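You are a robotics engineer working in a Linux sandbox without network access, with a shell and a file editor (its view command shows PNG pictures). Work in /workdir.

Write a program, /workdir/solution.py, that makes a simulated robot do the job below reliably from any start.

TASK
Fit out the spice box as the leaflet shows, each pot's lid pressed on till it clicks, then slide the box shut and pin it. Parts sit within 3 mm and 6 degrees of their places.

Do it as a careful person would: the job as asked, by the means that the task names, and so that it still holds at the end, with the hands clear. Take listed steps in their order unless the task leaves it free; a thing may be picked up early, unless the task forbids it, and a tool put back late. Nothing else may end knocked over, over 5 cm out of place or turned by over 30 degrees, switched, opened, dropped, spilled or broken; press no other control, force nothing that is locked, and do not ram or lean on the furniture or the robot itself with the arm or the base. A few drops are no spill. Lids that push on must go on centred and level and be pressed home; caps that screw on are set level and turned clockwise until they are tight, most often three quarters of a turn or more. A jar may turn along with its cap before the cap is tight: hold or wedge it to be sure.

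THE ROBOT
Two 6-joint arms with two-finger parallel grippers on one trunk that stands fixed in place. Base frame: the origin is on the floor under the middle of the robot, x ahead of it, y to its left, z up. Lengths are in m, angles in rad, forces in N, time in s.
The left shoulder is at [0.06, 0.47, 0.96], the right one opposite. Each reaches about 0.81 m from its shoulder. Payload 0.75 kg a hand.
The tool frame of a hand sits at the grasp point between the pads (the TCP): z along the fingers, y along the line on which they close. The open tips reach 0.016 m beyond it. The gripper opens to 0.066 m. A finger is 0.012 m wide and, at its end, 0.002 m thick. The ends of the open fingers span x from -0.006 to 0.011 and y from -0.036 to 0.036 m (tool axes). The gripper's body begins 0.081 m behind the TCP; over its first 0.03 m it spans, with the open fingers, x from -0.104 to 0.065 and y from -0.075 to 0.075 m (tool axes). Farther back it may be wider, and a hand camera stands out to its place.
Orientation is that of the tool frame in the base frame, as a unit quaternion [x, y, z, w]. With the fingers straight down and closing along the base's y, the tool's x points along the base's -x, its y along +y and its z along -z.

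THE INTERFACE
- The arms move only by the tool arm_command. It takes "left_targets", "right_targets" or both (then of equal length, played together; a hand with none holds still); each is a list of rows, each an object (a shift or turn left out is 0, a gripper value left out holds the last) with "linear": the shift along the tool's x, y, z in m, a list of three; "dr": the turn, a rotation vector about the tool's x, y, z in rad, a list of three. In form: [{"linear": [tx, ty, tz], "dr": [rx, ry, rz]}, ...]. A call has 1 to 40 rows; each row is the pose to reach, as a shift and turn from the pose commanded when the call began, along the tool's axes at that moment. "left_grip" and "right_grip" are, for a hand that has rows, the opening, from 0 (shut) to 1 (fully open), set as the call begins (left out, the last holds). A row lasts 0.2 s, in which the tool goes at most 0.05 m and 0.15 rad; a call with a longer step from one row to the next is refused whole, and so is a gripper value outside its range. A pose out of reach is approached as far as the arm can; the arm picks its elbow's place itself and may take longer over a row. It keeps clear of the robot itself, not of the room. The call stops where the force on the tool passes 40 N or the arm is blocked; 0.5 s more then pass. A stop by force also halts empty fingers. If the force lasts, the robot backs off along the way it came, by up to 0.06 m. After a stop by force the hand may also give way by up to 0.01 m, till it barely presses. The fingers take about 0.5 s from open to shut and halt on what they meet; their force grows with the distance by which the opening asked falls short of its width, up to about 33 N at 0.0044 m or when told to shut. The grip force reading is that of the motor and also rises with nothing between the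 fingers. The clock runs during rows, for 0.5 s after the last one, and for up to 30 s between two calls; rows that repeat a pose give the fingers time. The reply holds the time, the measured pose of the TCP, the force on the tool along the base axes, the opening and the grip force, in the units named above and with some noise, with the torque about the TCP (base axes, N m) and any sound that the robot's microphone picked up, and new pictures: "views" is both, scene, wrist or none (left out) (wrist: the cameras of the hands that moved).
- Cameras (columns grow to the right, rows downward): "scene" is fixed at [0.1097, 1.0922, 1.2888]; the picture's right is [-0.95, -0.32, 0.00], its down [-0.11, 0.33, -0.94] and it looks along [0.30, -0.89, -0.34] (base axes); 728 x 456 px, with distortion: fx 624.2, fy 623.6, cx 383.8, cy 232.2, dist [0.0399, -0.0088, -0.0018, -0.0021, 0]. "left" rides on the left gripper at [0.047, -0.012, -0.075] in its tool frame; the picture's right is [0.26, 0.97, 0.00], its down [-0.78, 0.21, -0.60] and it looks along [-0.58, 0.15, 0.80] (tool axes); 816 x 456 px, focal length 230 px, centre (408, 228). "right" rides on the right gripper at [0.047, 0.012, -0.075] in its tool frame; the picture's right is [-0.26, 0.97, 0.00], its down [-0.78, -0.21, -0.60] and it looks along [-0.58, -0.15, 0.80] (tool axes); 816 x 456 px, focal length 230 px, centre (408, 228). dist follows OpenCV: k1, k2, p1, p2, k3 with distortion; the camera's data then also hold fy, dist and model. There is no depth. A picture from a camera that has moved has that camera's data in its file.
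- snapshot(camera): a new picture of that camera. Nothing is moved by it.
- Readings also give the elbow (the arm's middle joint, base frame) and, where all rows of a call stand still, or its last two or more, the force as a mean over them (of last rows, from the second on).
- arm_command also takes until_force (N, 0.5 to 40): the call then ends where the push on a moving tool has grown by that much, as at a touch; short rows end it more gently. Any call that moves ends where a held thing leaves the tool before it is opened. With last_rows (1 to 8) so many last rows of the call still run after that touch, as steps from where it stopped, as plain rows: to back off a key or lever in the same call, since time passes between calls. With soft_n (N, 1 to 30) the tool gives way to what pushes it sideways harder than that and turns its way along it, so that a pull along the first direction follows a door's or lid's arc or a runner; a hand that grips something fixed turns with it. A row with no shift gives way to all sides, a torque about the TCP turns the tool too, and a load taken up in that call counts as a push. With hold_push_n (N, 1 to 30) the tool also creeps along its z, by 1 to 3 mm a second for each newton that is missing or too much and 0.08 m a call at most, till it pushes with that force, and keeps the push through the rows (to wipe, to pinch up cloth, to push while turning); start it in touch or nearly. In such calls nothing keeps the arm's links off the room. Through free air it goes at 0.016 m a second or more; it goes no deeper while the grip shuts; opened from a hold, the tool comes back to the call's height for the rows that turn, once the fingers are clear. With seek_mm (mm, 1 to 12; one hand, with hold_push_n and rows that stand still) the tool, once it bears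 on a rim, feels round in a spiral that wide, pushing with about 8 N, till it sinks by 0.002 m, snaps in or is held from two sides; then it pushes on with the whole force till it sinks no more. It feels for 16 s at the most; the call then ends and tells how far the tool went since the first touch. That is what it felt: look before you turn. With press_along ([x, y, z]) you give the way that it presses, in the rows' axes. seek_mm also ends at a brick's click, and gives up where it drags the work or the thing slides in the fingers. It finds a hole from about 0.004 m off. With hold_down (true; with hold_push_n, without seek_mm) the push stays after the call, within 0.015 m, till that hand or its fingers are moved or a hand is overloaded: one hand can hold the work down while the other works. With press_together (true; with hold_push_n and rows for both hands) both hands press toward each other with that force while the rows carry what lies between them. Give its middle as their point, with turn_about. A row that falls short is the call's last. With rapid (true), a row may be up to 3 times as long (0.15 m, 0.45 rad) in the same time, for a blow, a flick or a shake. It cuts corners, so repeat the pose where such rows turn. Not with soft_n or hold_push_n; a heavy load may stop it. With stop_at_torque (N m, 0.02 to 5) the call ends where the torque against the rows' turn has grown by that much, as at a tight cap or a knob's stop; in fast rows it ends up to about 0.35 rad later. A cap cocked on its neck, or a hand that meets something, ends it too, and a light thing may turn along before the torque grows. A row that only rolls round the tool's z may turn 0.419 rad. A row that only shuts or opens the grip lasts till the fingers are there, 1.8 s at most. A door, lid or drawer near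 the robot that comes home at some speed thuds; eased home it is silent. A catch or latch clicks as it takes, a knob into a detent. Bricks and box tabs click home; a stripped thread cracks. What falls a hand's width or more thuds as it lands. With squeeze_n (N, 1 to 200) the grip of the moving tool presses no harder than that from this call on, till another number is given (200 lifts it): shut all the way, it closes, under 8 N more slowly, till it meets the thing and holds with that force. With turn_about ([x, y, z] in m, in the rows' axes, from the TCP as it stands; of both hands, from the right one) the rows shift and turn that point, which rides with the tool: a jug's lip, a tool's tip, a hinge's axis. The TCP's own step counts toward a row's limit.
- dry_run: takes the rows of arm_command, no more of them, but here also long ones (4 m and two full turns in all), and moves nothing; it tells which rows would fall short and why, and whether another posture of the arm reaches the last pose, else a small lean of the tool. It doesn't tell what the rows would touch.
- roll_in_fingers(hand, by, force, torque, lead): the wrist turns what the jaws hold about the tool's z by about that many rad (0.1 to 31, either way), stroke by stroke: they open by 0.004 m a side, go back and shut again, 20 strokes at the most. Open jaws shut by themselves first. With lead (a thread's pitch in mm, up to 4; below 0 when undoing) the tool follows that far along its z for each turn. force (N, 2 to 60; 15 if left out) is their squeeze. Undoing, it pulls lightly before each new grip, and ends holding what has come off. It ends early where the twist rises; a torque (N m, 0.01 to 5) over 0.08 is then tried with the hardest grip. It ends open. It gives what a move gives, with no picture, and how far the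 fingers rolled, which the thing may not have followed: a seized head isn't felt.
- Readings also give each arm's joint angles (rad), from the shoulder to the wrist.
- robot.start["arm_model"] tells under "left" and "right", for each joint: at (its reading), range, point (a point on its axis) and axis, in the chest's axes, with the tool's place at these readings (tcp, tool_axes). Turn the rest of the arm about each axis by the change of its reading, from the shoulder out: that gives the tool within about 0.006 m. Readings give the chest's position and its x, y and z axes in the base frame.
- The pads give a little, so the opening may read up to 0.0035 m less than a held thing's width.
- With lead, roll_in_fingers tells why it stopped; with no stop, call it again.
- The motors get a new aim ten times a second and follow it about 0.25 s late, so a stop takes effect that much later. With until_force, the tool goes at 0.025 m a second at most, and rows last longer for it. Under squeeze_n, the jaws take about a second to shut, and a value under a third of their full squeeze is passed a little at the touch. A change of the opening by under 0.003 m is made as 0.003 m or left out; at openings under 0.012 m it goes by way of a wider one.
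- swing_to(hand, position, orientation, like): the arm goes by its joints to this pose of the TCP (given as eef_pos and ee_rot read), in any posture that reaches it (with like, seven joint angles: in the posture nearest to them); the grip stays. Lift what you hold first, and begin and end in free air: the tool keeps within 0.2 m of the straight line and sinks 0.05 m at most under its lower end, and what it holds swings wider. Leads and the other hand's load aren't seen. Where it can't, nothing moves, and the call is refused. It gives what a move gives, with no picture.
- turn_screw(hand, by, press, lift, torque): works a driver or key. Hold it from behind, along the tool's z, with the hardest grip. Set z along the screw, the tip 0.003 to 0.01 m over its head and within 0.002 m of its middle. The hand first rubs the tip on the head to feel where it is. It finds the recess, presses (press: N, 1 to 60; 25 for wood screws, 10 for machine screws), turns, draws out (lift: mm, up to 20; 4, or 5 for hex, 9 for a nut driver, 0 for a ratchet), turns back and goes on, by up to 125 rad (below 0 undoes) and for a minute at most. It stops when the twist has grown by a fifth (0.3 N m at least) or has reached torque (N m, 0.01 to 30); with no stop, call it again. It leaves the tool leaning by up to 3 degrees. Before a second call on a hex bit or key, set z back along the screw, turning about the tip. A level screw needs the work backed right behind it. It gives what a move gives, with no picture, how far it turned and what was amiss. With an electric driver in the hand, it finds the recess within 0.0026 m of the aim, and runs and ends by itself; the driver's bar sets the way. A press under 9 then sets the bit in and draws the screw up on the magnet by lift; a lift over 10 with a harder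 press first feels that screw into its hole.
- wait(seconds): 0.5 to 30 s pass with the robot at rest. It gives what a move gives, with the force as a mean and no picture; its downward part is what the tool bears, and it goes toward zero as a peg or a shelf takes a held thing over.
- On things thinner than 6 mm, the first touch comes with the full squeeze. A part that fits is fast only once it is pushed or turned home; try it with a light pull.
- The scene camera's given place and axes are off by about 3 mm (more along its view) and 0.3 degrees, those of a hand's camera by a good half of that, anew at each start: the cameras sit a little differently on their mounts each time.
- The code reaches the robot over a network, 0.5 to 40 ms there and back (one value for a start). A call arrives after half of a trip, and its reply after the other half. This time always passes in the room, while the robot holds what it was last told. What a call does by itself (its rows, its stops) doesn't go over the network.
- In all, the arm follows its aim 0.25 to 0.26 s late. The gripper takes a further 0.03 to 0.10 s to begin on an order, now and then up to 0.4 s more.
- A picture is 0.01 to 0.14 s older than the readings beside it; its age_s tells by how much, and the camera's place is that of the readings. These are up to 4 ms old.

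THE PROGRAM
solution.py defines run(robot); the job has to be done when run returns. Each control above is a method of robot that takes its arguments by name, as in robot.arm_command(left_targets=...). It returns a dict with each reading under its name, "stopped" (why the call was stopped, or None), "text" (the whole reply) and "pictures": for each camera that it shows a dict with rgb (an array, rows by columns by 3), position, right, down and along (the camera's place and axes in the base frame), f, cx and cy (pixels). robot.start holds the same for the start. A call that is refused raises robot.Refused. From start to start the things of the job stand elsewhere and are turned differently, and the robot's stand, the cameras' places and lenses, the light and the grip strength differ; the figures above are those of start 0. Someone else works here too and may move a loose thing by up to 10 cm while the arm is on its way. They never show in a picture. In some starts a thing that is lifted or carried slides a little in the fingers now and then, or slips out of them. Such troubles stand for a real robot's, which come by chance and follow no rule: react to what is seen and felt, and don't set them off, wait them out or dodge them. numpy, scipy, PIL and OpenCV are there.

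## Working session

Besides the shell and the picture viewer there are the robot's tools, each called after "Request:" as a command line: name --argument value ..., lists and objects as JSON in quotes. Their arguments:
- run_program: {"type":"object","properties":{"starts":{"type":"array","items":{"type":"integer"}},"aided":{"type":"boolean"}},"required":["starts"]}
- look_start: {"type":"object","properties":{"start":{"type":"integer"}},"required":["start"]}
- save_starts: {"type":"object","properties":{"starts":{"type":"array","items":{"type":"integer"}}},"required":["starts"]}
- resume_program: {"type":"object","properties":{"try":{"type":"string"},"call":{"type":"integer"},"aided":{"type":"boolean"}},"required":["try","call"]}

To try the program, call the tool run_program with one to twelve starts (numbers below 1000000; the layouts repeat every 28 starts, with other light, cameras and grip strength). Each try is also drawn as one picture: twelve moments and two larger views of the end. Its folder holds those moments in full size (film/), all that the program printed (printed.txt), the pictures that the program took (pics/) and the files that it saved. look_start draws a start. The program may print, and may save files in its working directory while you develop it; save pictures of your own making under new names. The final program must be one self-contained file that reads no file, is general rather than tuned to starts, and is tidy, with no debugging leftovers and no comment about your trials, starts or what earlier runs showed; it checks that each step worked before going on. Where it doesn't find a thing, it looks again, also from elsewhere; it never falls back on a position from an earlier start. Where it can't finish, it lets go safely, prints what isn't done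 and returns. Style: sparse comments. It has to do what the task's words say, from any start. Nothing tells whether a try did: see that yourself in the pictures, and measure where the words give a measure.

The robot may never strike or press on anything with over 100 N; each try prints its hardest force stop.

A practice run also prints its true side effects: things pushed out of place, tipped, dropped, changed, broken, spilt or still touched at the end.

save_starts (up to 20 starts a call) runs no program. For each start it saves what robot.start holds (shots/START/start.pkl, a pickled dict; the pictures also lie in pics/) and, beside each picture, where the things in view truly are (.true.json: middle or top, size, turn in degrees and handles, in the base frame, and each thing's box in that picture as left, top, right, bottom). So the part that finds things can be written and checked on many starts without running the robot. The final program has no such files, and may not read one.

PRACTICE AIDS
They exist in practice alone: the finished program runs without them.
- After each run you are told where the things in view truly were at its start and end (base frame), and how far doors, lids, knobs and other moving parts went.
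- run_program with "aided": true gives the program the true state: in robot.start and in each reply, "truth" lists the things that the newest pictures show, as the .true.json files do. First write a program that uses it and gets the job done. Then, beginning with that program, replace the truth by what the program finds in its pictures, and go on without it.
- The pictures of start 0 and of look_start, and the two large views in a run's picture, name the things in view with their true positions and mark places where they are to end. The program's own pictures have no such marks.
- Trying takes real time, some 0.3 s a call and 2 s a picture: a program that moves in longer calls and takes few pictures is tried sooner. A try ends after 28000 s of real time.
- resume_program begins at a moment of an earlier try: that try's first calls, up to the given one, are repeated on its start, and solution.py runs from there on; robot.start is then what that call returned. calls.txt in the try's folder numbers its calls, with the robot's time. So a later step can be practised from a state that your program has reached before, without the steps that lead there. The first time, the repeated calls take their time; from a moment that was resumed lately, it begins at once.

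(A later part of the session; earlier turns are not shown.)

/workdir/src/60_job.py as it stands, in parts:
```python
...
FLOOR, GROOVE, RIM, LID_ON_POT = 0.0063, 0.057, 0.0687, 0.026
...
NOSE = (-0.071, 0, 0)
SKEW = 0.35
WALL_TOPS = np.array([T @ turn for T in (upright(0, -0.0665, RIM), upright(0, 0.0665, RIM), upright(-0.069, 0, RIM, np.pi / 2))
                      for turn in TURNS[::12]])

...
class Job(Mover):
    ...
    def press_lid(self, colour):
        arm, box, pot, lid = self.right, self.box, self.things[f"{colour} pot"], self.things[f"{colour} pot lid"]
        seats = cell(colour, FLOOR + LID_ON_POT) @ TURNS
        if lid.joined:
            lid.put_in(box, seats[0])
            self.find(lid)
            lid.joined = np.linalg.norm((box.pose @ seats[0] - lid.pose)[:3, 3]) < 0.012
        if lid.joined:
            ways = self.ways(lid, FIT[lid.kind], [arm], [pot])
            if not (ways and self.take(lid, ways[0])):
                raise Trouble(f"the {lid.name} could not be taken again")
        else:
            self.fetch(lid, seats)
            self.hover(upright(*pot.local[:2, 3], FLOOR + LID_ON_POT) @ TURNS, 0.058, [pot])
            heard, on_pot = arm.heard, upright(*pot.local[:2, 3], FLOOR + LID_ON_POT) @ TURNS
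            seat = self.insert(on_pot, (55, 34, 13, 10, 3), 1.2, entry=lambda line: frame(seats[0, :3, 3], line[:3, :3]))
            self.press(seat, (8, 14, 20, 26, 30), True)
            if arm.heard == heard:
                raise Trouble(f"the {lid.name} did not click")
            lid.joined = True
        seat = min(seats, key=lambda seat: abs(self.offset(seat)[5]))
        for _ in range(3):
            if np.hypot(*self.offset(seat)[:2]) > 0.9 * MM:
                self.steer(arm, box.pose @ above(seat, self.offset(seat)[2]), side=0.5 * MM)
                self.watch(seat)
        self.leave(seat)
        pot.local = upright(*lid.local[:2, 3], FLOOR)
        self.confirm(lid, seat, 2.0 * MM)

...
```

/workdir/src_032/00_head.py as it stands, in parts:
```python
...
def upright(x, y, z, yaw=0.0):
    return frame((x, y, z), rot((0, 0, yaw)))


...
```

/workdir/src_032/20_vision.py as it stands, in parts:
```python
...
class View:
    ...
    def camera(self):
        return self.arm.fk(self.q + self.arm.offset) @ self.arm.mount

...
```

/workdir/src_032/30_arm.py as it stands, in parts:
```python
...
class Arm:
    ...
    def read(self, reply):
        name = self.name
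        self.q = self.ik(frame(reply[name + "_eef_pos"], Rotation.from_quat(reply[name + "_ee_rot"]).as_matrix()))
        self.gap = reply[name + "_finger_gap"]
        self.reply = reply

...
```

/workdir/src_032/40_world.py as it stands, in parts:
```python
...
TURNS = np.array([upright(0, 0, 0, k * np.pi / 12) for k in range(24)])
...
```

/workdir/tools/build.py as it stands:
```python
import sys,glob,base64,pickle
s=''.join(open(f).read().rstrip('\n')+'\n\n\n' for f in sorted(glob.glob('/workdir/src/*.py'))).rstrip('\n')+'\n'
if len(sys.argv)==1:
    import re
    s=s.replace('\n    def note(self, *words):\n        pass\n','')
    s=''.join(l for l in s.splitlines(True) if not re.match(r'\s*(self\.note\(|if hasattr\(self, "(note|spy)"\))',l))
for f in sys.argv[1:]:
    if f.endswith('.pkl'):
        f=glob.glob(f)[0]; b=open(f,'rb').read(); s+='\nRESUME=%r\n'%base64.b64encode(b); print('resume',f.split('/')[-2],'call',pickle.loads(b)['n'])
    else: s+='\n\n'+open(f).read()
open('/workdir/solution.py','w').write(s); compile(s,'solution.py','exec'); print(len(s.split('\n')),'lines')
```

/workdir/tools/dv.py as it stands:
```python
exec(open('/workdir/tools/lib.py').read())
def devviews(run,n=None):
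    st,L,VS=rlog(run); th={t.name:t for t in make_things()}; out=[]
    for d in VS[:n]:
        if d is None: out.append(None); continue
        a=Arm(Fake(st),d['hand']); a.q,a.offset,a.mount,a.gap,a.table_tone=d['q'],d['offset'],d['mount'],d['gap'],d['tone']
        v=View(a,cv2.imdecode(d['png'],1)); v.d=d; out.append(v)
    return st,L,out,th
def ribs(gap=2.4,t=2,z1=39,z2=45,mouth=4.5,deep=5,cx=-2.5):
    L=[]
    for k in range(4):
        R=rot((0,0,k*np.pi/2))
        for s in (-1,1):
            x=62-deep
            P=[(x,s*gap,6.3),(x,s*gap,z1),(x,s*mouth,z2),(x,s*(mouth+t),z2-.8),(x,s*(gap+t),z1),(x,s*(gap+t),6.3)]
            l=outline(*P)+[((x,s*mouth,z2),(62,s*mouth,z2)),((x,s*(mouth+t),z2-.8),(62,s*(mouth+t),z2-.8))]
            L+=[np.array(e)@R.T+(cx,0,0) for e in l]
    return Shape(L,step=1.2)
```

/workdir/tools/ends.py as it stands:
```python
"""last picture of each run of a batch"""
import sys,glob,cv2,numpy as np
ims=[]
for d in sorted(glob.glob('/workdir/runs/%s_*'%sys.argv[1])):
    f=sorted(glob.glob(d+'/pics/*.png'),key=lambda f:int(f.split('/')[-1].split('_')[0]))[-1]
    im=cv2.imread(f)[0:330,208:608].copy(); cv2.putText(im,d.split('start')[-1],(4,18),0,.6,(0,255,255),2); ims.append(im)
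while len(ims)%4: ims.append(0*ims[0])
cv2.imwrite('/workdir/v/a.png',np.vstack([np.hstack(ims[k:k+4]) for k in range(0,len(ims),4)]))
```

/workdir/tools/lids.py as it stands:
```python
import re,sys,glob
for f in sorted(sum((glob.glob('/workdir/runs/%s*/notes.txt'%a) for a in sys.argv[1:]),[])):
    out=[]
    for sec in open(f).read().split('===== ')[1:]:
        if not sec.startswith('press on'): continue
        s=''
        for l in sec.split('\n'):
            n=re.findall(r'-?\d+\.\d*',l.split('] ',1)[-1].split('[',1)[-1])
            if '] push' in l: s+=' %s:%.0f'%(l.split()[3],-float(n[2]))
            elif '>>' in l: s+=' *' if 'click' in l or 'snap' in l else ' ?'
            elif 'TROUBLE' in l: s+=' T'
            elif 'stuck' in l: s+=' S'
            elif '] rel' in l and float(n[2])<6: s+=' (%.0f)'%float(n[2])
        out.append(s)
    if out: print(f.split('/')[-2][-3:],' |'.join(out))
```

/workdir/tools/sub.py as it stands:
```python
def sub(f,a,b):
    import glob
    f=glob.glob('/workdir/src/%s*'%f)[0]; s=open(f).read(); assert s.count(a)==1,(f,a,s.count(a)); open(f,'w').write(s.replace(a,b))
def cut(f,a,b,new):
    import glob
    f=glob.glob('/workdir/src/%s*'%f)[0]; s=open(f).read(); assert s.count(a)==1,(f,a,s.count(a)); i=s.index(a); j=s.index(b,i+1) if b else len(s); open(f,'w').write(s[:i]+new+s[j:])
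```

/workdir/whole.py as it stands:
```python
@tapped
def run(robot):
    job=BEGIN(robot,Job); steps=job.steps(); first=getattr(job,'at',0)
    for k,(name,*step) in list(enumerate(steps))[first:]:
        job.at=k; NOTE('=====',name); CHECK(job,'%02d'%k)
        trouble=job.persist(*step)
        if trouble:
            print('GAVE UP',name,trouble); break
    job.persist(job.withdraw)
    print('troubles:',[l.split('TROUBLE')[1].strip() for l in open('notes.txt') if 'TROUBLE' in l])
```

View /workdir/v/a.png

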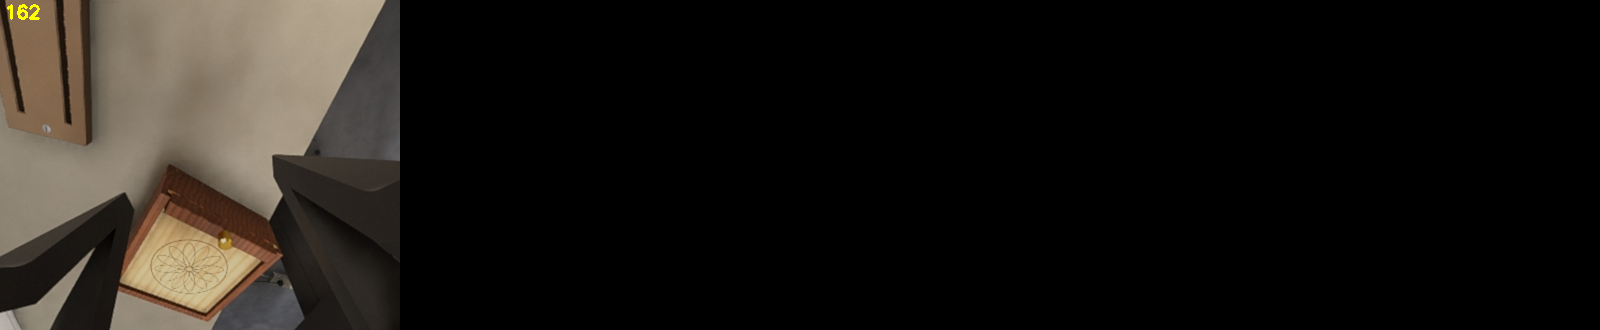

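```bash
cd /workdir && export OMP_NUM_THREADS=1 OPENBLAS_NUM_THREADS=1 && cat > /tmp/e.py <<'E'
exec(open('/workdir/tools/sub.py').read())
sub('60','''            heard, on_pot = arm.heard, upright(*pot.local[:2, 3], FLOOR + LID_ON_POT) @ TURNS
''','''            heard, on_pot = arm.heard, upright(*np.clip(pot.local[:2, 3], *LID_ROOM), FLOOR + LID_ON_POT) @ TURNS
''')
sub('60','''SKEW = 0.35
''','''SKEW = 0.35
LID_ROOM = (-0.0385, -0.036), (0.0335, 0.036)  # where a pot lid's middle can be without touching a wall
''')
E
python3 /tmp/e.py && python3 tools/build.py tools/dev.py whole.py
```

```text
2115 lines
```

Request:
run_program --starts '[186,187,188,189,190,191,192,193,194,195,196,203]'

```text
start 186: the program ran to its end; ended at 1236 s after 696 calls; force stops 0; side effects: none; picture: runs/036_start186/film.png
truly, at the start (base frame, m): spice box middle [0.46, -0.073, 0.774], turned -90.0 degrees; slotted divider middle [0.535, -0.3, 0.765], turned -90.0 degrees; slotted divider middle [0.575, -0.3, 0.765], turned -90.0 degrees; red spice pot middle [0.564, 0.369, 0.756], turned 39.0 degrees; yellow spice pot middle [0.682, 0.143, 0.756], turned -30.0 degrees; green spice pot middle [0.423, 0.145, 0.756], turned 114.0 degrees; blue spice pot middle [0.348, 0.153, 0.756], turned 86.0 degrees; sliding lid middle [0.426, -0.26, 0.749], turned 56.0 degrees; locking pin middle [0.461, -0.413, 0.747], turned 40.0 degrees; red pot lid middle [0.564, 0.096, 0.751], turned 75.0 degrees; yellow pot lid middle [0.586, -0.041, 0.751], turned 1.0 degrees; green pot lid middle [0.535, 0.176, 0.751], turned -174.0 degrees; blue pot lid middle [0.353, 0.057, 0.751], turned -121.0 degrees; leaflet middle [0.745, -0.175, 0.873], turned -87.0 degrees
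truly, at the end (base frame, m): spice box middle [0.403, -0.456, 0.774], turned 92.0 degrees; sliding lid middle [0.404, -0.453, 0.806], turned 92.0 degrees; green pot lid middle [0.435, -0.489, 0.783], turned 49.0 degrees
troubles: []

start 187: the program ran to its end; ended at 1588 s after 943 calls; force stops 0; side effects: none; picture: runs/036_start187/film.png
truly, at the start (base frame, m): spice box middle [0.422, 0.011, 0.774], turned -103.0 degrees; slotted divider middle [0.535, -0.25, 0.765], turned -90.0 degrees; slotted divider middle [0.575, -0.25, 0.765], turned -90.0 degrees; red spice pot middle [0.592, -0.062, 0.756], turned 104.0 degrees; yellow spice pot middle [0.595, 0.175, 0.756], turned -2.0 degrees; green spice pot middle [0.508, 0.208, 0.756], turned 113.0 degrees; blue spice pot middle [0.442, -0.15, 0.756], turned 94.0 degrees; sliding lid middle [0.412, -0.269, 0.749], turned -7.0 degrees; locking pin middle [0.759, -0.313, 0.747], turned -74.0 degrees; red pot lid middle [0.368, 0.405, 0.751], turned -101.0 degrees; yellow pot lid middle [0.424, 0.183, 0.751], turned -129.0 degrees; green pot lid middle [0.492, 0.328, 0.751], turned 44.0 degrees; blue pot lid middle [0.604, 0.267, 0.751], turned 105.0 degrees
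truly, at the end (base frame, m): spice box middle [0.4, -0.315, 0.774], turned 91.0 degrees; sliding lid middle [0.399, -0.313, 0.806], turned 91.0 degrees; locking pin middle [0.398, -0.248, 0.807], turned -20.0 degrees; blue pot lid middle [0.432, -0.285, 0.783], turned -15.0 degrees
troubles: ['the pin does not go in', 'the right arm was stopped: stopped in row 7 (right hand): the held thing left the tool; the commanded pose is now the measured one']

start 188: the program ran to its end; ended at 1315 s after 741 calls; force stops 0; side effects: none; picture: runs/036_start188/film.png
truly, at the start (base frame, m): spice box middle [0.523, -0.041, 0.774], turned 37.0 degrees; slotted divider middle [0.535, -0.3, 0.765], turned -90.0 degrees; slotted divider middle [0.575, -0.3, 0.765], turned -90.0 degrees; red spice pot middle [0.345, 0.331, 0.756], turned 72.0 degrees; yellow spice pot middle [0.401, 0.116, 0.756], turned -99.0 degrees; green spice pot middle [0.528, 0.25, 0.756], turned 3.0 degrees; blue spice pot middle [0.369, 0.232, 0.756], turned 101.0 degrees; sliding lid middle [0.416, -0.322, 0.749], turned 53.0 degrees; locking pin middle [0.517, -0.462, 0.747], turned 79.0 degrees; red pot lid middle [0.551, 0.118, 0.751], turned -125.0 degrees; yellow pot lid middle [0.471, 0.169, 0.751], turned 2.0 degrees; green pot lid middle [0.52, 0.368, 0.751], turned -6.0 degrees; blue pot lid middle [0.448, 0.27, 0.751], turned 176.0 degrees
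truly, at the end (base frame, m): spice box middle [0.384, -0.107, 0.774], turned -90.0 degrees; slotted divider middle [0.384, -0.104, 0.765], turned 180.0 degrees; sliding lid middle [0.383, -0.109, 0.806], turned -90.0 degrees; locking pin middle [0.383, -0.173, 0.807], turned 74.0 degrees; red pot lid middle [0.416, -0.071, 0.783], turned -170.0 degrees; yellow pot lid middle [0.416, -0.136, 0.783], turned -58.0 degrees; blue pot lid middle [0.353, -0.136, 0.783], turned 17.0 degrees
troubles: []

start 189: the program ran to its end; ended at 1232 s after 685 calls; force stops 0; side effects: none; picture: runs/036_start189/film.png
truly, at the start (base frame, m): spice box middle [0.494, -0.131, 0.774], turned -134.0 degrees; slotted divider middle [0.535, -0.35, 0.765], turned -90.0 degrees; slotted divider middle [0.575, -0.35, 0.765], turned -90.0 degrees; red spice pot middle [0.625, 0.135, 0.756], turned 178.0 degrees; yellow spice pot middle [0.362, 0.087, 0.756], turned 139.0 degrees; green spice pot middle [0.344, -0.105, 0.756], turned 159.0 degrees; blue spice pot middle [0.58, 0.234, 0.756], turned 26.0 degrees; sliding lid middle [0.409, -0.458, 0.749], turned 53.0 degrees; locking pin middle [0.672, -0.525, 0.747], turned -151.0 degrees; red pot lid middle [0.336, 0.254, 0.751], turned -157.0 degrees; yellow pot lid middle [0.543, 0.042, 0.751], turned -162.0 degrees; green pot lid middle [0.481, 0.122, 0.751], turned 3.0 degrees; blue pot lid middle [0.427, 0.254, 0.751], turned -2.0 degrees; leaflet middle [0.77, -0.125, 0.873], turned -88.0 degrees
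truly, at the end (base frame, m): spice box middle [0.404, -0.254, 0.774], turned 106.0 degrees; sliding lid middle [0.403, -0.251, 0.806], turned 106.0 degrees; locking pin middle [0.387, -0.189, 0.807], turned 76.0 degrees; blue pot lid middle [0.429, -0.217, 0.783], turned 75.0 degrees
troubles: ['the left arm was stopped: stopped in row 11 (left hand): the held thing left the tool; the commanded pose is now the measured one']

start 190: the program ran to its end; ended at 1189 s after 680 calls; force stops 0; side effects: none; picture: runs/036_start190/film.png
truly, at the start (base frame, m): spice box middle [0.429, -0.158, 0.774], turned -13.0 degrees; slotted divider middle [0.535, -0.35, 0.765], turned -90.0 degrees; slotted divider middle [0.575, -0.35, 0.765], turned -90.0 degrees; red spice pot middle [0.488, 0.151, 0.756], turned 3.0 degrees; yellow spice pot middle [0.376, 0.264, 0.756], turned 7.0 degrees; green spice pot middle [0.38, 0.184, 0.756], turned 18.0 degrees; blue spice pot middle [0.385, -0.011, 0.756], turned 78.0 degrees; sliding lid middle [0.407, -0.351, 0.749], turned -91.0 degrees; locking pin middle [0.489, -0.514, 0.747], turned 79.0 degrees; red pot lid middle [0.577, 0.136, 0.751], turned 32.0 degrees; yellow pot lid middle [0.568, -0.194, 0.751], turned 55.0 degrees; green pot lid middle [0.619, -0.109, 0.751], turned -179.0 degrees; blue pot lid middle [0.516, 0.293, 0.751], turned 65.0 degrees
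truly, at the end (base frame, m): spice box middle [0.405, -0.17, 0.774], turned -106.0 degrees; slotted divider middle [0.405, -0.167, 0.765], turned 164.0 degrees; sliding lid middle [0.404, -0.172, 0.806], turned -106.0 degrees; locking pin middle [0.386, -0.234, 0.807], turned 63.0 degrees; blue pot lid middle [0.365, -0.19, 0.783], turned -84.0 degrees
troubles: []

start 191: the program ran to its end; ended at 317 s after 151 calls; force stops 0; side effects: none; picture: runs/036_start191/film.png
truly, at the start (base frame, m): spice box middle [0.414, -0.106, 0.774], turned 169.0 degrees; slotted divider middle [0.535, -0.35, 0.765], turned -90.0 degrees; slotted divider middle [0.575, -0.35, 0.765], turned -90.0 degrees; red spice pot middle [0.578, -0.072, 0.756], turned -40.0 degrees; yellow spice pot middle [0.418, 0.241, 0.756], turned 154.0 degrees; green spice pot middle [0.423, 0.072, 0.756], turned 34.0 degrees; blue spice pot middle [0.317, 0.058, 0.756], turned -169.0 degrees; sliding lid middle [0.407, -0.442, 0.749], turned -111.0 degrees; locking pin middle [0.521, -0.503, 0.747], turned 74.0 degrees; red pot lid middle [0.684, 0.174, 0.751], turned 170.0 degrees; yellow pot lid middle [0.449, -0.293, 0.751], turned 4.0 degrees; green pot lid middle [0.543, 0.086, 0.751], turned 156.0 degrees; blue pot lid middle [0.53, 0.172, 0.751], turned 98.0 degrees
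truly, at the end (base frame, m): spice box middle [0.416, -0.194, 0.774], turned 119.0 degrees; slotted divider middle [0.417, -0.196, 0.765], turned -61.0 degrees; slotted divider middle [0.575, -0.35, 0.765], turned -90.0 degrees; red spice pot middle [0.578, -0.072, 0.756], turned -40.0 degrees; yellow spice pot middle [0.418, 0.241, 0.756], turned 154.0 degrees; green spice pot middle [0.423, 0.072, 0.756], turned 34.0 degrees; blue spice pot middle [0.317, 0.058, 0.756], turned -169.0 degrees; sliding lid middle [0.407, -0.442, 0.749], turned -111.0 degrees; locking pin middle [0.521, -0.503, 0.747], turned 74.0 degrees; red pot lid middle [0.684, 0.174, 0.751], turned 170.0 degrees; yellow pot lid middle [0.469, -0.339, 0.751], turned 5.0 degrees; blue pot lid middle [0.53, 0.172, 0.751], turned 98.0 degrees; leaflet middle [0.742, -0.201, 0.873], turned -87.0 degrees
e "solution.py", line 2109, in run
    job.at=k; NOTE('=====',name); CHECK(job,'%02d'%k)
                                  ~~~~~^^^^^^^^^^^^^^
  File "solution.py", line 2083, in CHECK
    pickle.dump(S,open('ck_%s.pkl'%name,'wb')); NOTE('CHECK',name)
    ~~~~~~~~~~~^^^^^^^^^^^^^^^^^^^^^^^^^^^^^^^
_pickle.PicklingError: Can't pickle <class '<run_path>.Thing'>: import of module '<run_path>' failed

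start 192: the program ran to its end; ended at 1253 s after 721 calls; force stops 0; side effects: none; picture: runs/036_start192/film.png
truly, at the start (base frame, m): spice box middle [0.464, 0.006, 0.774], turned -2.0 degrees; slotted divider middle [0.535, -0.2, 0.765], turned -90.0 degrees; slotted divider middle [0.575, -0.2, 0.765], turned -90.0 degrees; red spice pot middle [0.335, -0.019, 0.756], turned 61.0 degrees; yellow spice pot middle [0.548, 0.452, 0.756], turned -15.0 degrees; green spice pot middle [0.421, 0.348, 0.756], turned -180.0 degrees; blue spice pot middle [0.592, 0.086, 0.756], turned -15.0 degrees; sliding lid middle [0.413, -0.333, 0.749], turned -20.0 degrees; locking pin middle [0.445, -0.139, 0.747], turned -114.0 degrees; red pot lid middle [0.353, 0.2, 0.751], turned -20.0 degrees; yellow pot lid middle [0.458, 0.161, 0.751], turned -138.0 degrees; green pot lid middle [0.66, 0.336, 0.751], turned -173.0 degrees; blue pot lid middle [0.474, 0.275, 0.751], turned 4.0 degrees
truly, at the end (base frame, m): spice box middle [0.383, -0.302, 0.774], turned 91.0 degrees; sliding lid middle [0.382, -0.299, 0.806], turned 91.0 degrees; locking pin middle [0.381, -0.236, 0.807], turned 73.0 degrees; blue pot lid middle [0.414, -0.272, 0.783], turned -25.0 degrees
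troubles: []

start 193: the program ran to its end; ended at 1269 s after 762 calls; force stops 0; side effects: none; picture: runs/036_start193/film.png
truly, at the start (base frame, m): spice box middle [0.517, -0.145, 0.774], turned -128.0 degrees; slotted divider middle [0.535, -0.35, 0.765], turned -90.0 degrees; slotted divider middle [0.575, -0.35, 0.765], turned -90.0 degrees; red spice pot middle [0.368, 0.043, 0.756], turned 97.0 degrees; yellow spice pot middle [0.363, 0.162, 0.756], turned 44.0 degrees; green spice pot middle [0.405, 0.277, 0.756], turned -117.0 degrees; blue spice pot middle [0.35, -0.071, 0.756], turned 6.0 degrees; sliding lid middle [0.432, -0.343, 0.749], turned -85.0 degrees; locking pin middle [0.497, -0.55, 0.747], turned 25.0 degrees; red pot lid middle [0.445, 0.014, 0.751], turned 67.0 degrees; yellow pot lid middle [0.574, 0.111, 0.751], turned -175.0 degrees; green pot lid middle [0.585, 0.301, 0.751], turned 90.0 degrees; blue pot lid middle [0.663, 0.195, 0.751], turned 133.0 degrees; leaflet middle [0.77, -0.141, 0.873], turned -93.0 degrees
truly, at the end (base frame, m): spice box middle [0.485, -0.136, 0.774], turned -122.0 degrees; sliding lid middle [0.483, -0.138, 0.806], turned -122.0 degrees; yellow pot lid middle [0.496, -0.179, 0.783], turned 79.0 degrees; blue pot lid middle [0.442, -0.144, 0.783], turned 42.0 degrees
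troubles: []

start 194: the program ran to its end; ended at 1172 s after 662 calls; force stops 0; side effects: none; picture: runs/036_start194/film.png
truly, at the start (base frame, m): spice box middle [0.566, -0.133, 0.774], turned 114.0 degrees; slotted divider middle [0.585, -0.35, 0.765], turned -90.0 degrees; slotted divider middle [0.625, -0.35, 0.765], turned -90.0 degrees; red spice pot middle [0.524, 0.055, 0.756], turned 102.0 degrees; yellow spice pot middle [0.549, 0.21, 0.756], turned 172.0 degrees; green spice pot middle [0.419, -0.214, 0.756], turned 142.0 degrees; blue spice pot middle [0.401, -0.131, 0.756], turned 0.0 degrees; sliding lid middle [0.442, -0.425, 0.749], turned 79.0 degrees; locking pin middle [0.729, -0.418, 0.747], turned -46.0 degrees; red pot lid middle [0.42, 0.11, 0.751], turned 100.0 degrees; yellow pot lid middle [0.455, 0.222, 0.751], turned 105.0 degrees; green pot lid middle [0.615, 0.073, 0.751], turned 49.0 degrees; blue pot lid middle [0.599, 0.291, 0.751], turned -160.0 degrees
truly, at the end (base frame, m): spice box middle [0.466, -0.386, 0.774], turned 92.0 degrees; sliding lid middle [0.466, -0.384, 0.806], turned 92.0 degrees; locking pin middle [0.465, -0.32, 0.807], turned 61.0 degrees; blue pot lid middle [0.498, -0.356, 0.783], turned 173.0 degrees
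troubles: []

start 195: the program ran to its end; ended at 1551 s after 871 calls; force stops 0; side effects: none; picture: runs/036_start195/film.png
truly, at the start (base frame, m): spice box middle [0.439, -0.044, 0.774], turned -169.0 degrees; slotted divider middle [0.585, -0.3, 0.765], turned -90.0 degrees; slotted divider middle [0.625, -0.3, 0.765], turned -90.0 degrees; red spice pot middle [0.657, -0.144, 0.756], turned 101.0 degrees; yellow spice pot middle [0.49, 0.165, 0.756], turned 123.0 degrees; green spice pot middle [0.628, -0.063, 0.756], turned 152.0 degrees; blue spice pot middle [0.401, 0.086, 0.756], turned 19.0 degrees; sliding lid middle [0.461, -0.382, 0.749], turned 3.0 degrees; locking pin middle [0.51, -0.177, 0.747], turned -5.0 degrees; red pot lid middle [0.436, 0.372, 0.751], turned 180.0 degrees; yellow pot lid middle [0.579, 0.055, 0.751], turned 160.0 degrees; green pot lid middle [0.717, 0.222, 0.751], turned 20.0 degrees; blue pot lid middle [0.647, 0.344, 0.751], turned -132.0 degrees
truly, at the end (base frame, m): spice box middle [0.416, -0.328, 0.774], turned 94.0 degrees; sliding lid middle [0.415, -0.325, 0.806], turned 94.0 degrees; locking pin middle [0.411, -0.261, 0.807], turned 122.0 degrees; blue pot lid middle [0.448, -0.297, 0.783], turned -176.0 degrees
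troubles: []

start 196: the program ran to its end; ended at 1262 s after 713 calls; force stops 0; side effects: none; picture: runs/036_start196/film.png
truly, at the start (base frame, m): spice box middle [0.467, -0.235, 0.774], turned 3.0 degrees; slotted divider middle [0.585, -0.35, 0.765], turned -90.0 degrees; slotted divider middle [0.625, -0.35, 0.765], turned -90.0 degrees; red spice pot middle [0.462, -0.081, 0.756], turned 21.0 degrees; yellow spice pot middle [0.508, 0.197, 0.756], turned -118.0 degrees; green spice pot middle [0.701, 0.268, 0.756], turned 33.0 degrees; blue spice pot middle [0.574, -0.082, 0.756], turned -138.0 degrees; sliding lid middle [0.459, -0.459, 0.749], turned -163.0 degrees; locking pin middle [0.647, -0.118, 0.747], turned 153.0 degrees; red pot lid middle [0.393, 0.209, 0.751], turned -176.0 degrees; yellow pot lid middle [0.555, 0.111, 0.751], turned 56.0 degrees; green pot lid middle [0.437, 0.112, 0.751], turned 103.0 degrees; blue pot lid middle [0.456, 0.022, 0.751], turned -163.0 degrees
truly, at the end (base frame, m): spice box middle [0.445, -0.291, 0.774], turned 107.0 degrees; sliding lid middle [0.445, -0.288, 0.806], turned 107.0 degrees; locking pin middle [0.426, -0.227, 0.807], turned 76.0 degrees; green pot lid middle [0.487, -0.315, 0.783], turned 122.0 degrees; blue pot lid middle [0.468, -0.253, 0.783], turned 108.0 degrees
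troubles: []

start 203: the program ran to its end; ended at 1078 s after 623 calls; force stops 0; side effects: none; picture: runs/036_start203/film.png
truly, at the start (base frame, m): spice box middle [0.399, -0.178, 0.774], turned 178.0 degrees; slotted divider middle [0.535, -0.35, 0.765], turned -90.0 degrees; slotted divider middle [0.575, -0.35, 0.765], turned -90.0 degrees; red spice pot middle [0.493, -0.027, 0.756], turned -109.0 degrees; yellow spice pot middle [0.397, 0.246, 0.756], turned 19.0 degrees; green spice pot middle [0.585, 0.016, 0.756], turned -133.0 degrees; blue spice pot middle [0.339, -0.027, 0.756], turned 149.0 degrees; sliding lid middle [0.431, -0.481, 0.749], turned 87.0 degrees; locking pin middle [0.522, -0.163, 0.747], turned -4.0 degrees; red pot lid middle [0.593, 0.157, 0.751], turned -105.0 degrees; yellow pot lid middle [0.58, -0.088, 0.751], turned -108.0 degrees; green pot lid middle [0.387, 0.062, 0.751], turned -64.0 degrees; blue pot lid middle [0.529, 0.252, 0.751], turned -64.0 degrees
truly, at the end (base frame, m): spice box middle [0.38, -0.273, 0.774], turned 92.0 degrees; sliding lid middle [0.38, -0.27, 0.806], turned 92.0 degrees; locking pin middle [0.379, -0.206, 0.807], turned 73.0 degrees; blue pot lid middle [0.412, -0.244, 0.783], turned -103.0 degrees
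troubles: []
```

```bash
cd /workdir && export OMP_NUM_THREADS=1 OPENBLAS_NUM_THREADS=1 && grep -v "feel\|rel \[\|err \[\|gap " runs/036_start191/notes.txt | cut -c1-170 | head -50; python3 tools/lids.py 036 | sed 's/(-[0-9][0-9][0-9]*) //g; s/ (-\?[0-9])//g' | cut -c1-150; python3 tools/ends.py 036
```

```text
[0 v-1] ===== find the parts
[0 v-1] CHECK 00
[42 v20]   track blue pot lid q 0.81 seen 1.00 like 0.97 [ 5.1 -7.8 -6.9 22.2 18.  -0. ]
[46 v23] orient box 8 [88.3 69.2 74.6 68.6]
[46 v23] orient rack 7 [82.5 67.7]
[46 v23]   track blue pot lid q 0.82 seen 1.00 like 0.97 [ 5.  -8.  -6.9 24.2 18.8 -0.1]
[51 v25] ===== fit the lower divider
[51 v25] CHECK 01
[57 v28]   track red pot q 0.68 seen 0.83 like 0.56 [ 4.9  1.1 -4.1  5.6 -9.4 -0. ]
[64 v31]   track blue pot lid q 0.65 seen 0.31 like 0.84 [ 2.3  5.5  1.5 -1.4  2.2  0.3]
[66 v32]   track blue pot lid q 0.69 seen 1.00 like 0.98 [-1.9 -8.3 -3.1  2.7  3.8 -0. ]
[73 v35] relocate yellow pot lid present inf ('right', np.float64(0.0), 0.0, array([ 472. , -334. ,  523.6]), 'total 0.79')
[75 v36]   track yellow pot lid q 0.62 seen 0.94 like 0.55 False
[75 v36] take yellow pot lid True [-0.  -0.1  0.   0.   0.   0. ]
[79 v37]   track yellow pot lid q 0.64 seen 0.81 like 0.30 [  0.9  -0.7  -1.6 -12.   -1.5   0.2]
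[79 v37] take yellow pot lid True [ 0.4 -0.8  0.   0.   0.   0. ]
[89 v39]   track sliding lid q 0.93 seen 0.26 like 0.00 False
[93 v39] relocate box present inf ('right', np.float64(0.04), 0.0, array([ 418. , -190. , 2094.4]), 'total 0.76')
[95 v40] take box True [-0.   0.   0.   0.   0.   0.2]
[97 v41] take box True [-0.1 -0.   0.   0.   0.   0.2]
[112 v43] fetch lower divider (np.float64(0.39), 0.32)
[114 v44] take lower divider True [-0.  -0.4  0.   0.   0.   0.4]
[116 v45]   track yellow pot lid q 0.80 seen 0.51 like 0.43 False
[116 v45]   track upper divider q 0.87 seen 0.29 like 0.35 False
[116 v45] take lower divider True [-0.  -0.4  0.   0.   0.   0.7]
[120 v46]   track yellow pot lid q 0.79 seen 0.71 like 0.47 False
[120 v46]   track upper divider q 0.91 seen 0.29 like 0.29 False
[144 v53] push 2 [ 0.5  0.3 -0.2  1.   1.7 -0.3]
[145 v53] push 5 [ 0.6  0.4  0.3  1.9 -1.  -0.3]
[146 v53] push 8 [ 0.4  0.4  0.3  2.8  0.7 -0.3]
[148 v54]   track box q 0.66 seen 0.40 like 0.95 False
[151 v55] locate lower divider q 0.87 seen 0.63 like 0.47 [ 0.1 -0.2  0.4  6.1  2.6 -8. ]
[151 v55] confirm lower divider True [0.2 0.1 0.4]
[151 v55] ===== fit the upper divider
[151 v55] Traceback (most recent call last):
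  File "solution.py", line 2071, in run
    try: fn(r)
         ~~^^^
  File "solution.py", line 2109, in run
    job.at=k; NOTE('=====',name); CHECK(job,'%02d'%k)
                                  ~~~~~^^^^^^^^^^^^^^
  File "solution.py", line 2083, in CHECK
    pickle.dump(S,open('ck_%s.pkl'%name,'wb')); NOTE('CHECK',name)
    ~~~~~~~~~~~^^^^^^^^^^^^^^^^^^^^^^^^^^^^^^^
_pickle.PicklingError: Can't pickle <class '<run_path>.Thing'>: import of module '<run_path>' failed

[151 v55] real 340 s
186  * 8:-1 | * 8:-1 | * 8:-1 | 8:-0 * 14:-2
187  * 8:0 | * 8:-1 | * 8:0 | * 8:-1
188  * 8:-0 | * 8:0 | * 8:-1 | * 8:-0
189  * 8:-0 | * 8:1 | * 8:0 | * 8:1
190  * 8:1 | * 8:0 | * 8:0 | * 8:0
192  * 8:0 | * 8:-1 | * 8:-0 | * 8:-1
193  * 8:0 | * 8:0 | * 8:0 | * 8:0
194  * 8:0 | * 8:1 | 8:-0 * 14:-1 | * 8:0
195  8:-0 * 14:-1 | * 8:-0 | * 8:2 | * 8:1
196  8:1 * 14:-2 | * 8:0 | * 8:0 | 8:1 * 14:-1
203  * 8:-0 | * 8:-0 | * 8:-0 | * 8:-0
```

View /workdir/v/a.png

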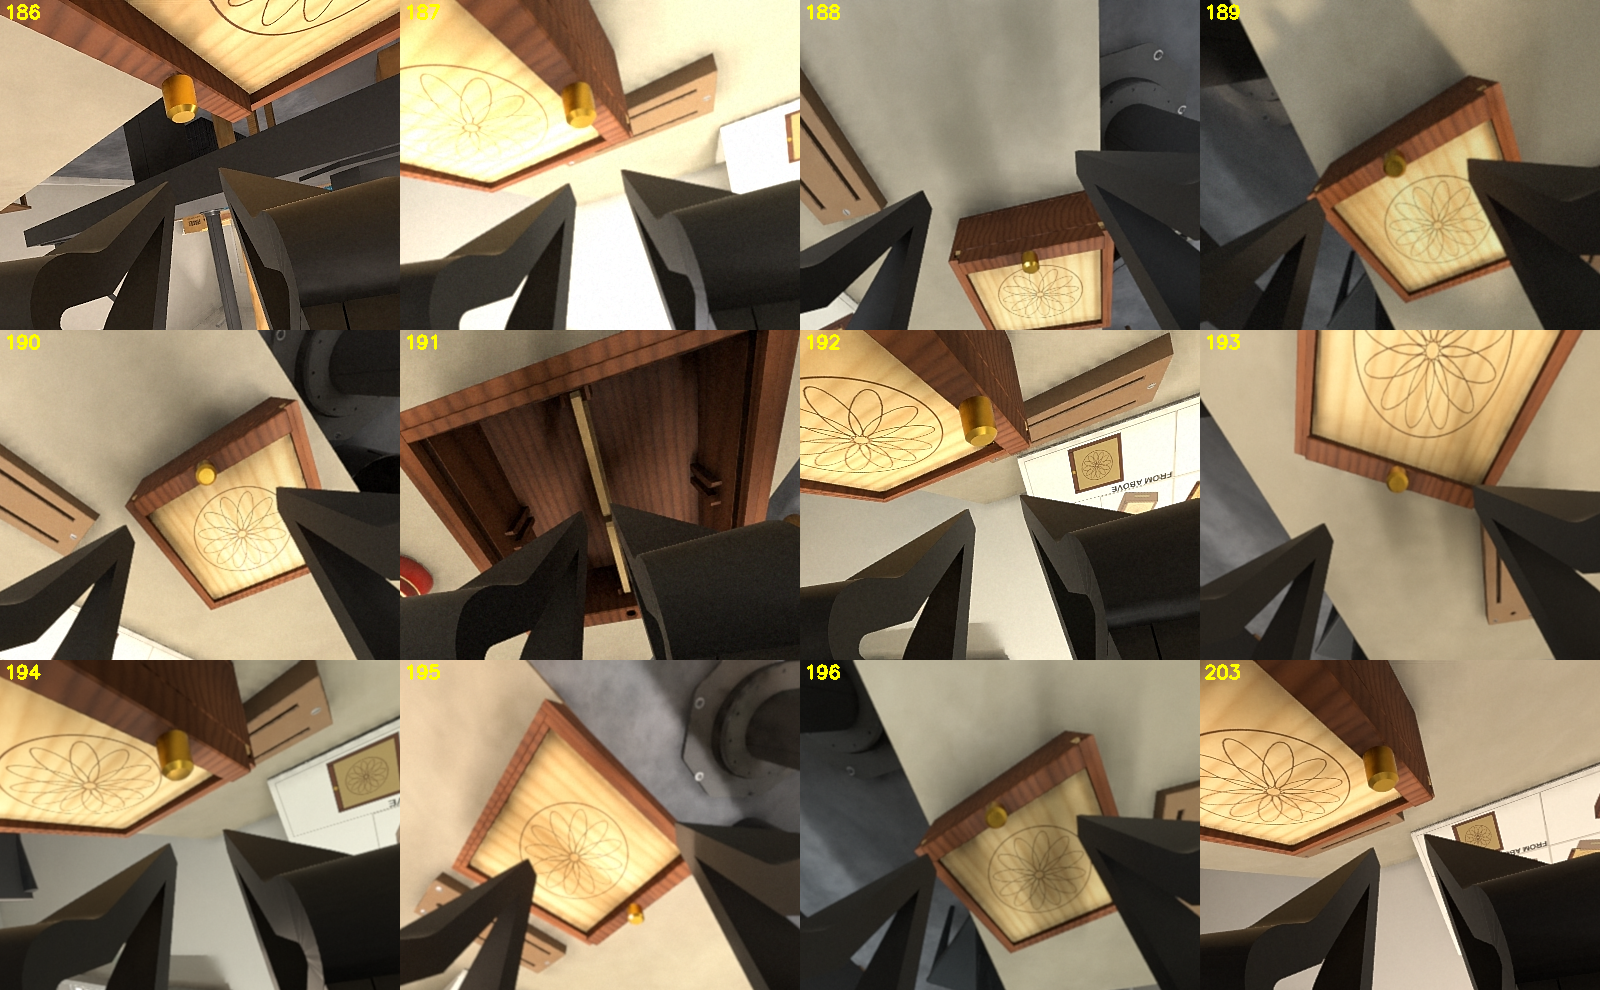

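```bash
cd /workdir && export OMP_NUM_THREADS=1 OPENBLAS_NUM_THREADS=1 && cat > /tmp/q.py <<'E'
exec(open('/workdir/tools/dv.py').read())
st,L,V,th=devviews('036_start191')
for k in (12,23,24,35,55):
    v=V[k]; print(k,[n for n in th if n not in v.d['X']],{n:np.round((v.camera@X)[:2,3]*1000).astype(int).tolist() for n,X in v.d['X'].items() if 'lid' in n or n=='pin'})
E
python3 /tmp/q.py; awk '/===== pin it/,0' runs/036_start187/notes.txt | grep -v "track\|err \[\|gap [0-9.]* \[.*\]$" | cut -c1-125 | head -90
```

```text
12 ['blue pot', 'lower divider', 'upper divider'] {'sliding lid': [411, -442], 'red pot lid': [679, 174], 'yellow pot lid': [451, -291], 'green pot lid': [541, 86], 'blue pot lid': [527, 171], 'pin': [503, -494]}
23 ['blue pot', 'lower divider', 'upper divider'] {'sliding lid': [410, -439], 'red pot lid': [676, 180], 'yellow pot lid': [449, -289], 'green pot lid': [538, 91], 'blue pot lid': [525, 176], 'pin': [503, -491]}
24 ['blue pot', 'lower divider', 'upper divider'] {'sliding lid': [410, -439], 'red pot lid': [676, 181], 'yellow pot lid': [450, -288], 'green pot lid': [538, 91], 'blue pot lid': [524, 176], 'pin': [503, -490]}
35 ['blue pot'] {'sliding lid': [411, -438], 'red pot lid': [677, 181], 'yellow pot lid': [450, -288], 'green pot lid': [539, 92], 'blue pot lid': [526, 177], 'pin': [503, -490]}
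55 ['blue pot'] {'sliding lid': [412, -438], 'red pot lid': [677, 181], 'yellow pot lid': [472, -334], 'green pot lid': [539, 92], 'blue pot lid': [526, 177], 'pin': [503, -490]}
[745 v186] ===== pin it
[745 v186] CHECK 12
[746 v186] fetch pin (np.float64(2.7), 0.8)
[746 v186] relocate pin present inf ('right', np.float64(1.77), 0.6, array([  436. ,  -438. , -1047.2]), 'total 1.70')
[748 v187] take pin True [ 0.  -0.  -0.3  0.2  0.  -0. ]
[753 v188] take pin True [ 0.  -0.  -0.5  0.  -0.  -0. ]
[767 v190] fetch pin (np.float64(0.68), 0.6)
[770 v191] take pin True [  0.   10.7   1.3 -16.1   0.    0. ]
[771 v191] fetch pin (np.float64(0.68), 0.6)
[773 v192] take pin True [ 0.   0.1  0.1  2.8  0.  -0. ]
[776 v193] take pin True [ 0.   0.   0.1  3.8  0.  -0. ]
[790 v196] rel [ -0.7   0.1  36.1 -18.8  -4.9  -8.6] True [ 398.1 -316.  1585.4]
[793 v197] rel [ 1.2  0.6 33.3 29.2 -1.6 -4.5] True [ 397.8 -316.4 1584.9]
[795 v198] rel [-0.1  0.5 34.7 10.4  3.4 -9.8] True [ 397.7 -316.6 1584.7]
[797 v199] rel [  2.5   2.3  29.6   8.1 -15.9   0. ] True [ 397.8 -316.8 1586.1]
[797 v199] stuck
[806 v201] rel [  0.    0.3  36.    1.1 -12.4   1.6] True [ 397.5 -316.9 1585.1]
[809 v202] rel [ 1.3  0.3 33.2 24.8 -6.6 -5.6] True [ 397.4 -317.  1585.9]
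[812 v203] rel [-0.5  0.7 34.3  9.2 -5.2 -1.5] True [ 397.5 -317.1 1586. ]
[814 v204] rel [  1.4   2.4  30.3  -4.5 -21.5   2. ] True [ 397.5 -317.1 1586.3]
[814 v204] stuck
[823 v206] rel [  1.7  -0.6  35.6  -2.3 -19.3   5.4] True [ 397.8 -317.1 1587.1]
[826 v207] rel [-5.5  0.8 35.7  3.4  5.9  4. ] True [ 397.6 -317.1 1585.7]
[830 v208] rel [ 4.9  0.2 37.8 10.9 -2.1 -4.4] True [ 397.6 -317.  1586.7]
[834 v209] rel [-2.7  0.3 32.9  0.1 -7.6 -3. ] True [ 397.3 -316.9 1584.4]
[837 v210] rel [ 4.   0.  32.9 11.   3.1  2.2] True [ 397.2 -316.9 1584.8]
[839 v211] rel [-5.3 -0.  32.9 -4.7  8.2 -2. ] True [ 397.3 -316.9 1584.4]
[841 v212] rel [  0.6   4.   29.8   6.5 -24.9   6.8] True [ 397.2 -316.7 1582.8]
[841 v212] stuck
[852 v214] rel [-0.5  0.9 36.7 -9.6 -0.6  7.9] True [ 397.3 -316.6 1583.3]
[855 v215] rel [ 1.4 -0.2 32.  10.5 -8.4 -6. ] True [ 397.2 -316.7 1582.6]
[858 v216] rel [-0.8  0.7 34.6 -7.  -4.1  2.5] True [ 397.3 -316.7 1583. ]
[860 v217] rel [ -2.1   2.3  30.8  -8.2 -19.2   4. ] True [ 397.4 -316.6 1583.1]
[860 v217] stuck
[865 v217] TROUBLE the pin does not go in
[875 v219] fetch pin (np.float64(0.7), 0.6)
[877 v220] take pin True [  0.    1.3  -0.2 -53.7   0.    0. ]
[883 v221] take pin True [  0.    1.2  -0.3 -57.2   0.    0. ]
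[892 v222]    >> stopped in row 7 (right hand): the held thing left the tool; the commanded pose is now the measured one ['st
[892 v222] TROUBLE the right arm was stopped: stopped in row 7 (right hand): the held thing left the tool; the commanded pose
[901 v225] fetch pin (np.float64(0.67), 0.6)
[904 v226] take pin True [ 0.  -0.7  0.6  4.   0.  -0. ]
[907 v227] take pin True [ 0.  -0.8  0.6 -2.   0.   0. ]
[922 v230] rel [  0.4  -0.5  35.6  -0.3 -15.6   0.3] True [ 398.3 -315.7 1583.2]
[925 v231] rel [-2.2  1.3 33.8 19.5  1.3 -0.7] True [ 398.2 -316.1 1582.6]
[929 v232] rel [-0.2  0.4 33.8 -6.2 -4.6 -8.3] True [ 398.1 -316.4 1582.9]
[931 v233] rel [-0.8  0.3 22.3 -5.6  1.8 -0.7] True [ 397.8 -316.6 1582.6]
[933 v234] rel [-0.3 -0.1 11.3 -5.4  0.6  1.7] True [ 397.6 -316.8 1584.2]
[935 v235] rel [-0.1  0.5  1.9  0.1  2.   0.4] True [ 397.5 -316.9 1583.8]
[936 v235] push 2 [-0.1 -0.3 -1.7 -5.6  0.7  1.6]
[937 v235] push 5 [-0.  -0.3 -1.6 -8.4 -0.7  2.7]
[939 v236] rel [ 0.1  1.   1.8  8.   0.9 -4. ] True [ 397.4 -316.9 1585. ]
[942 v237] locate pin q 0.67 seen 0.58 like 0.17 [ 0.9 -0.1  0.2 -3.4 -1.  -0. ]
[942 v237] confirm pin True [ 0.9 -0.1  0.2]
[943 v237] real 1323 s
```

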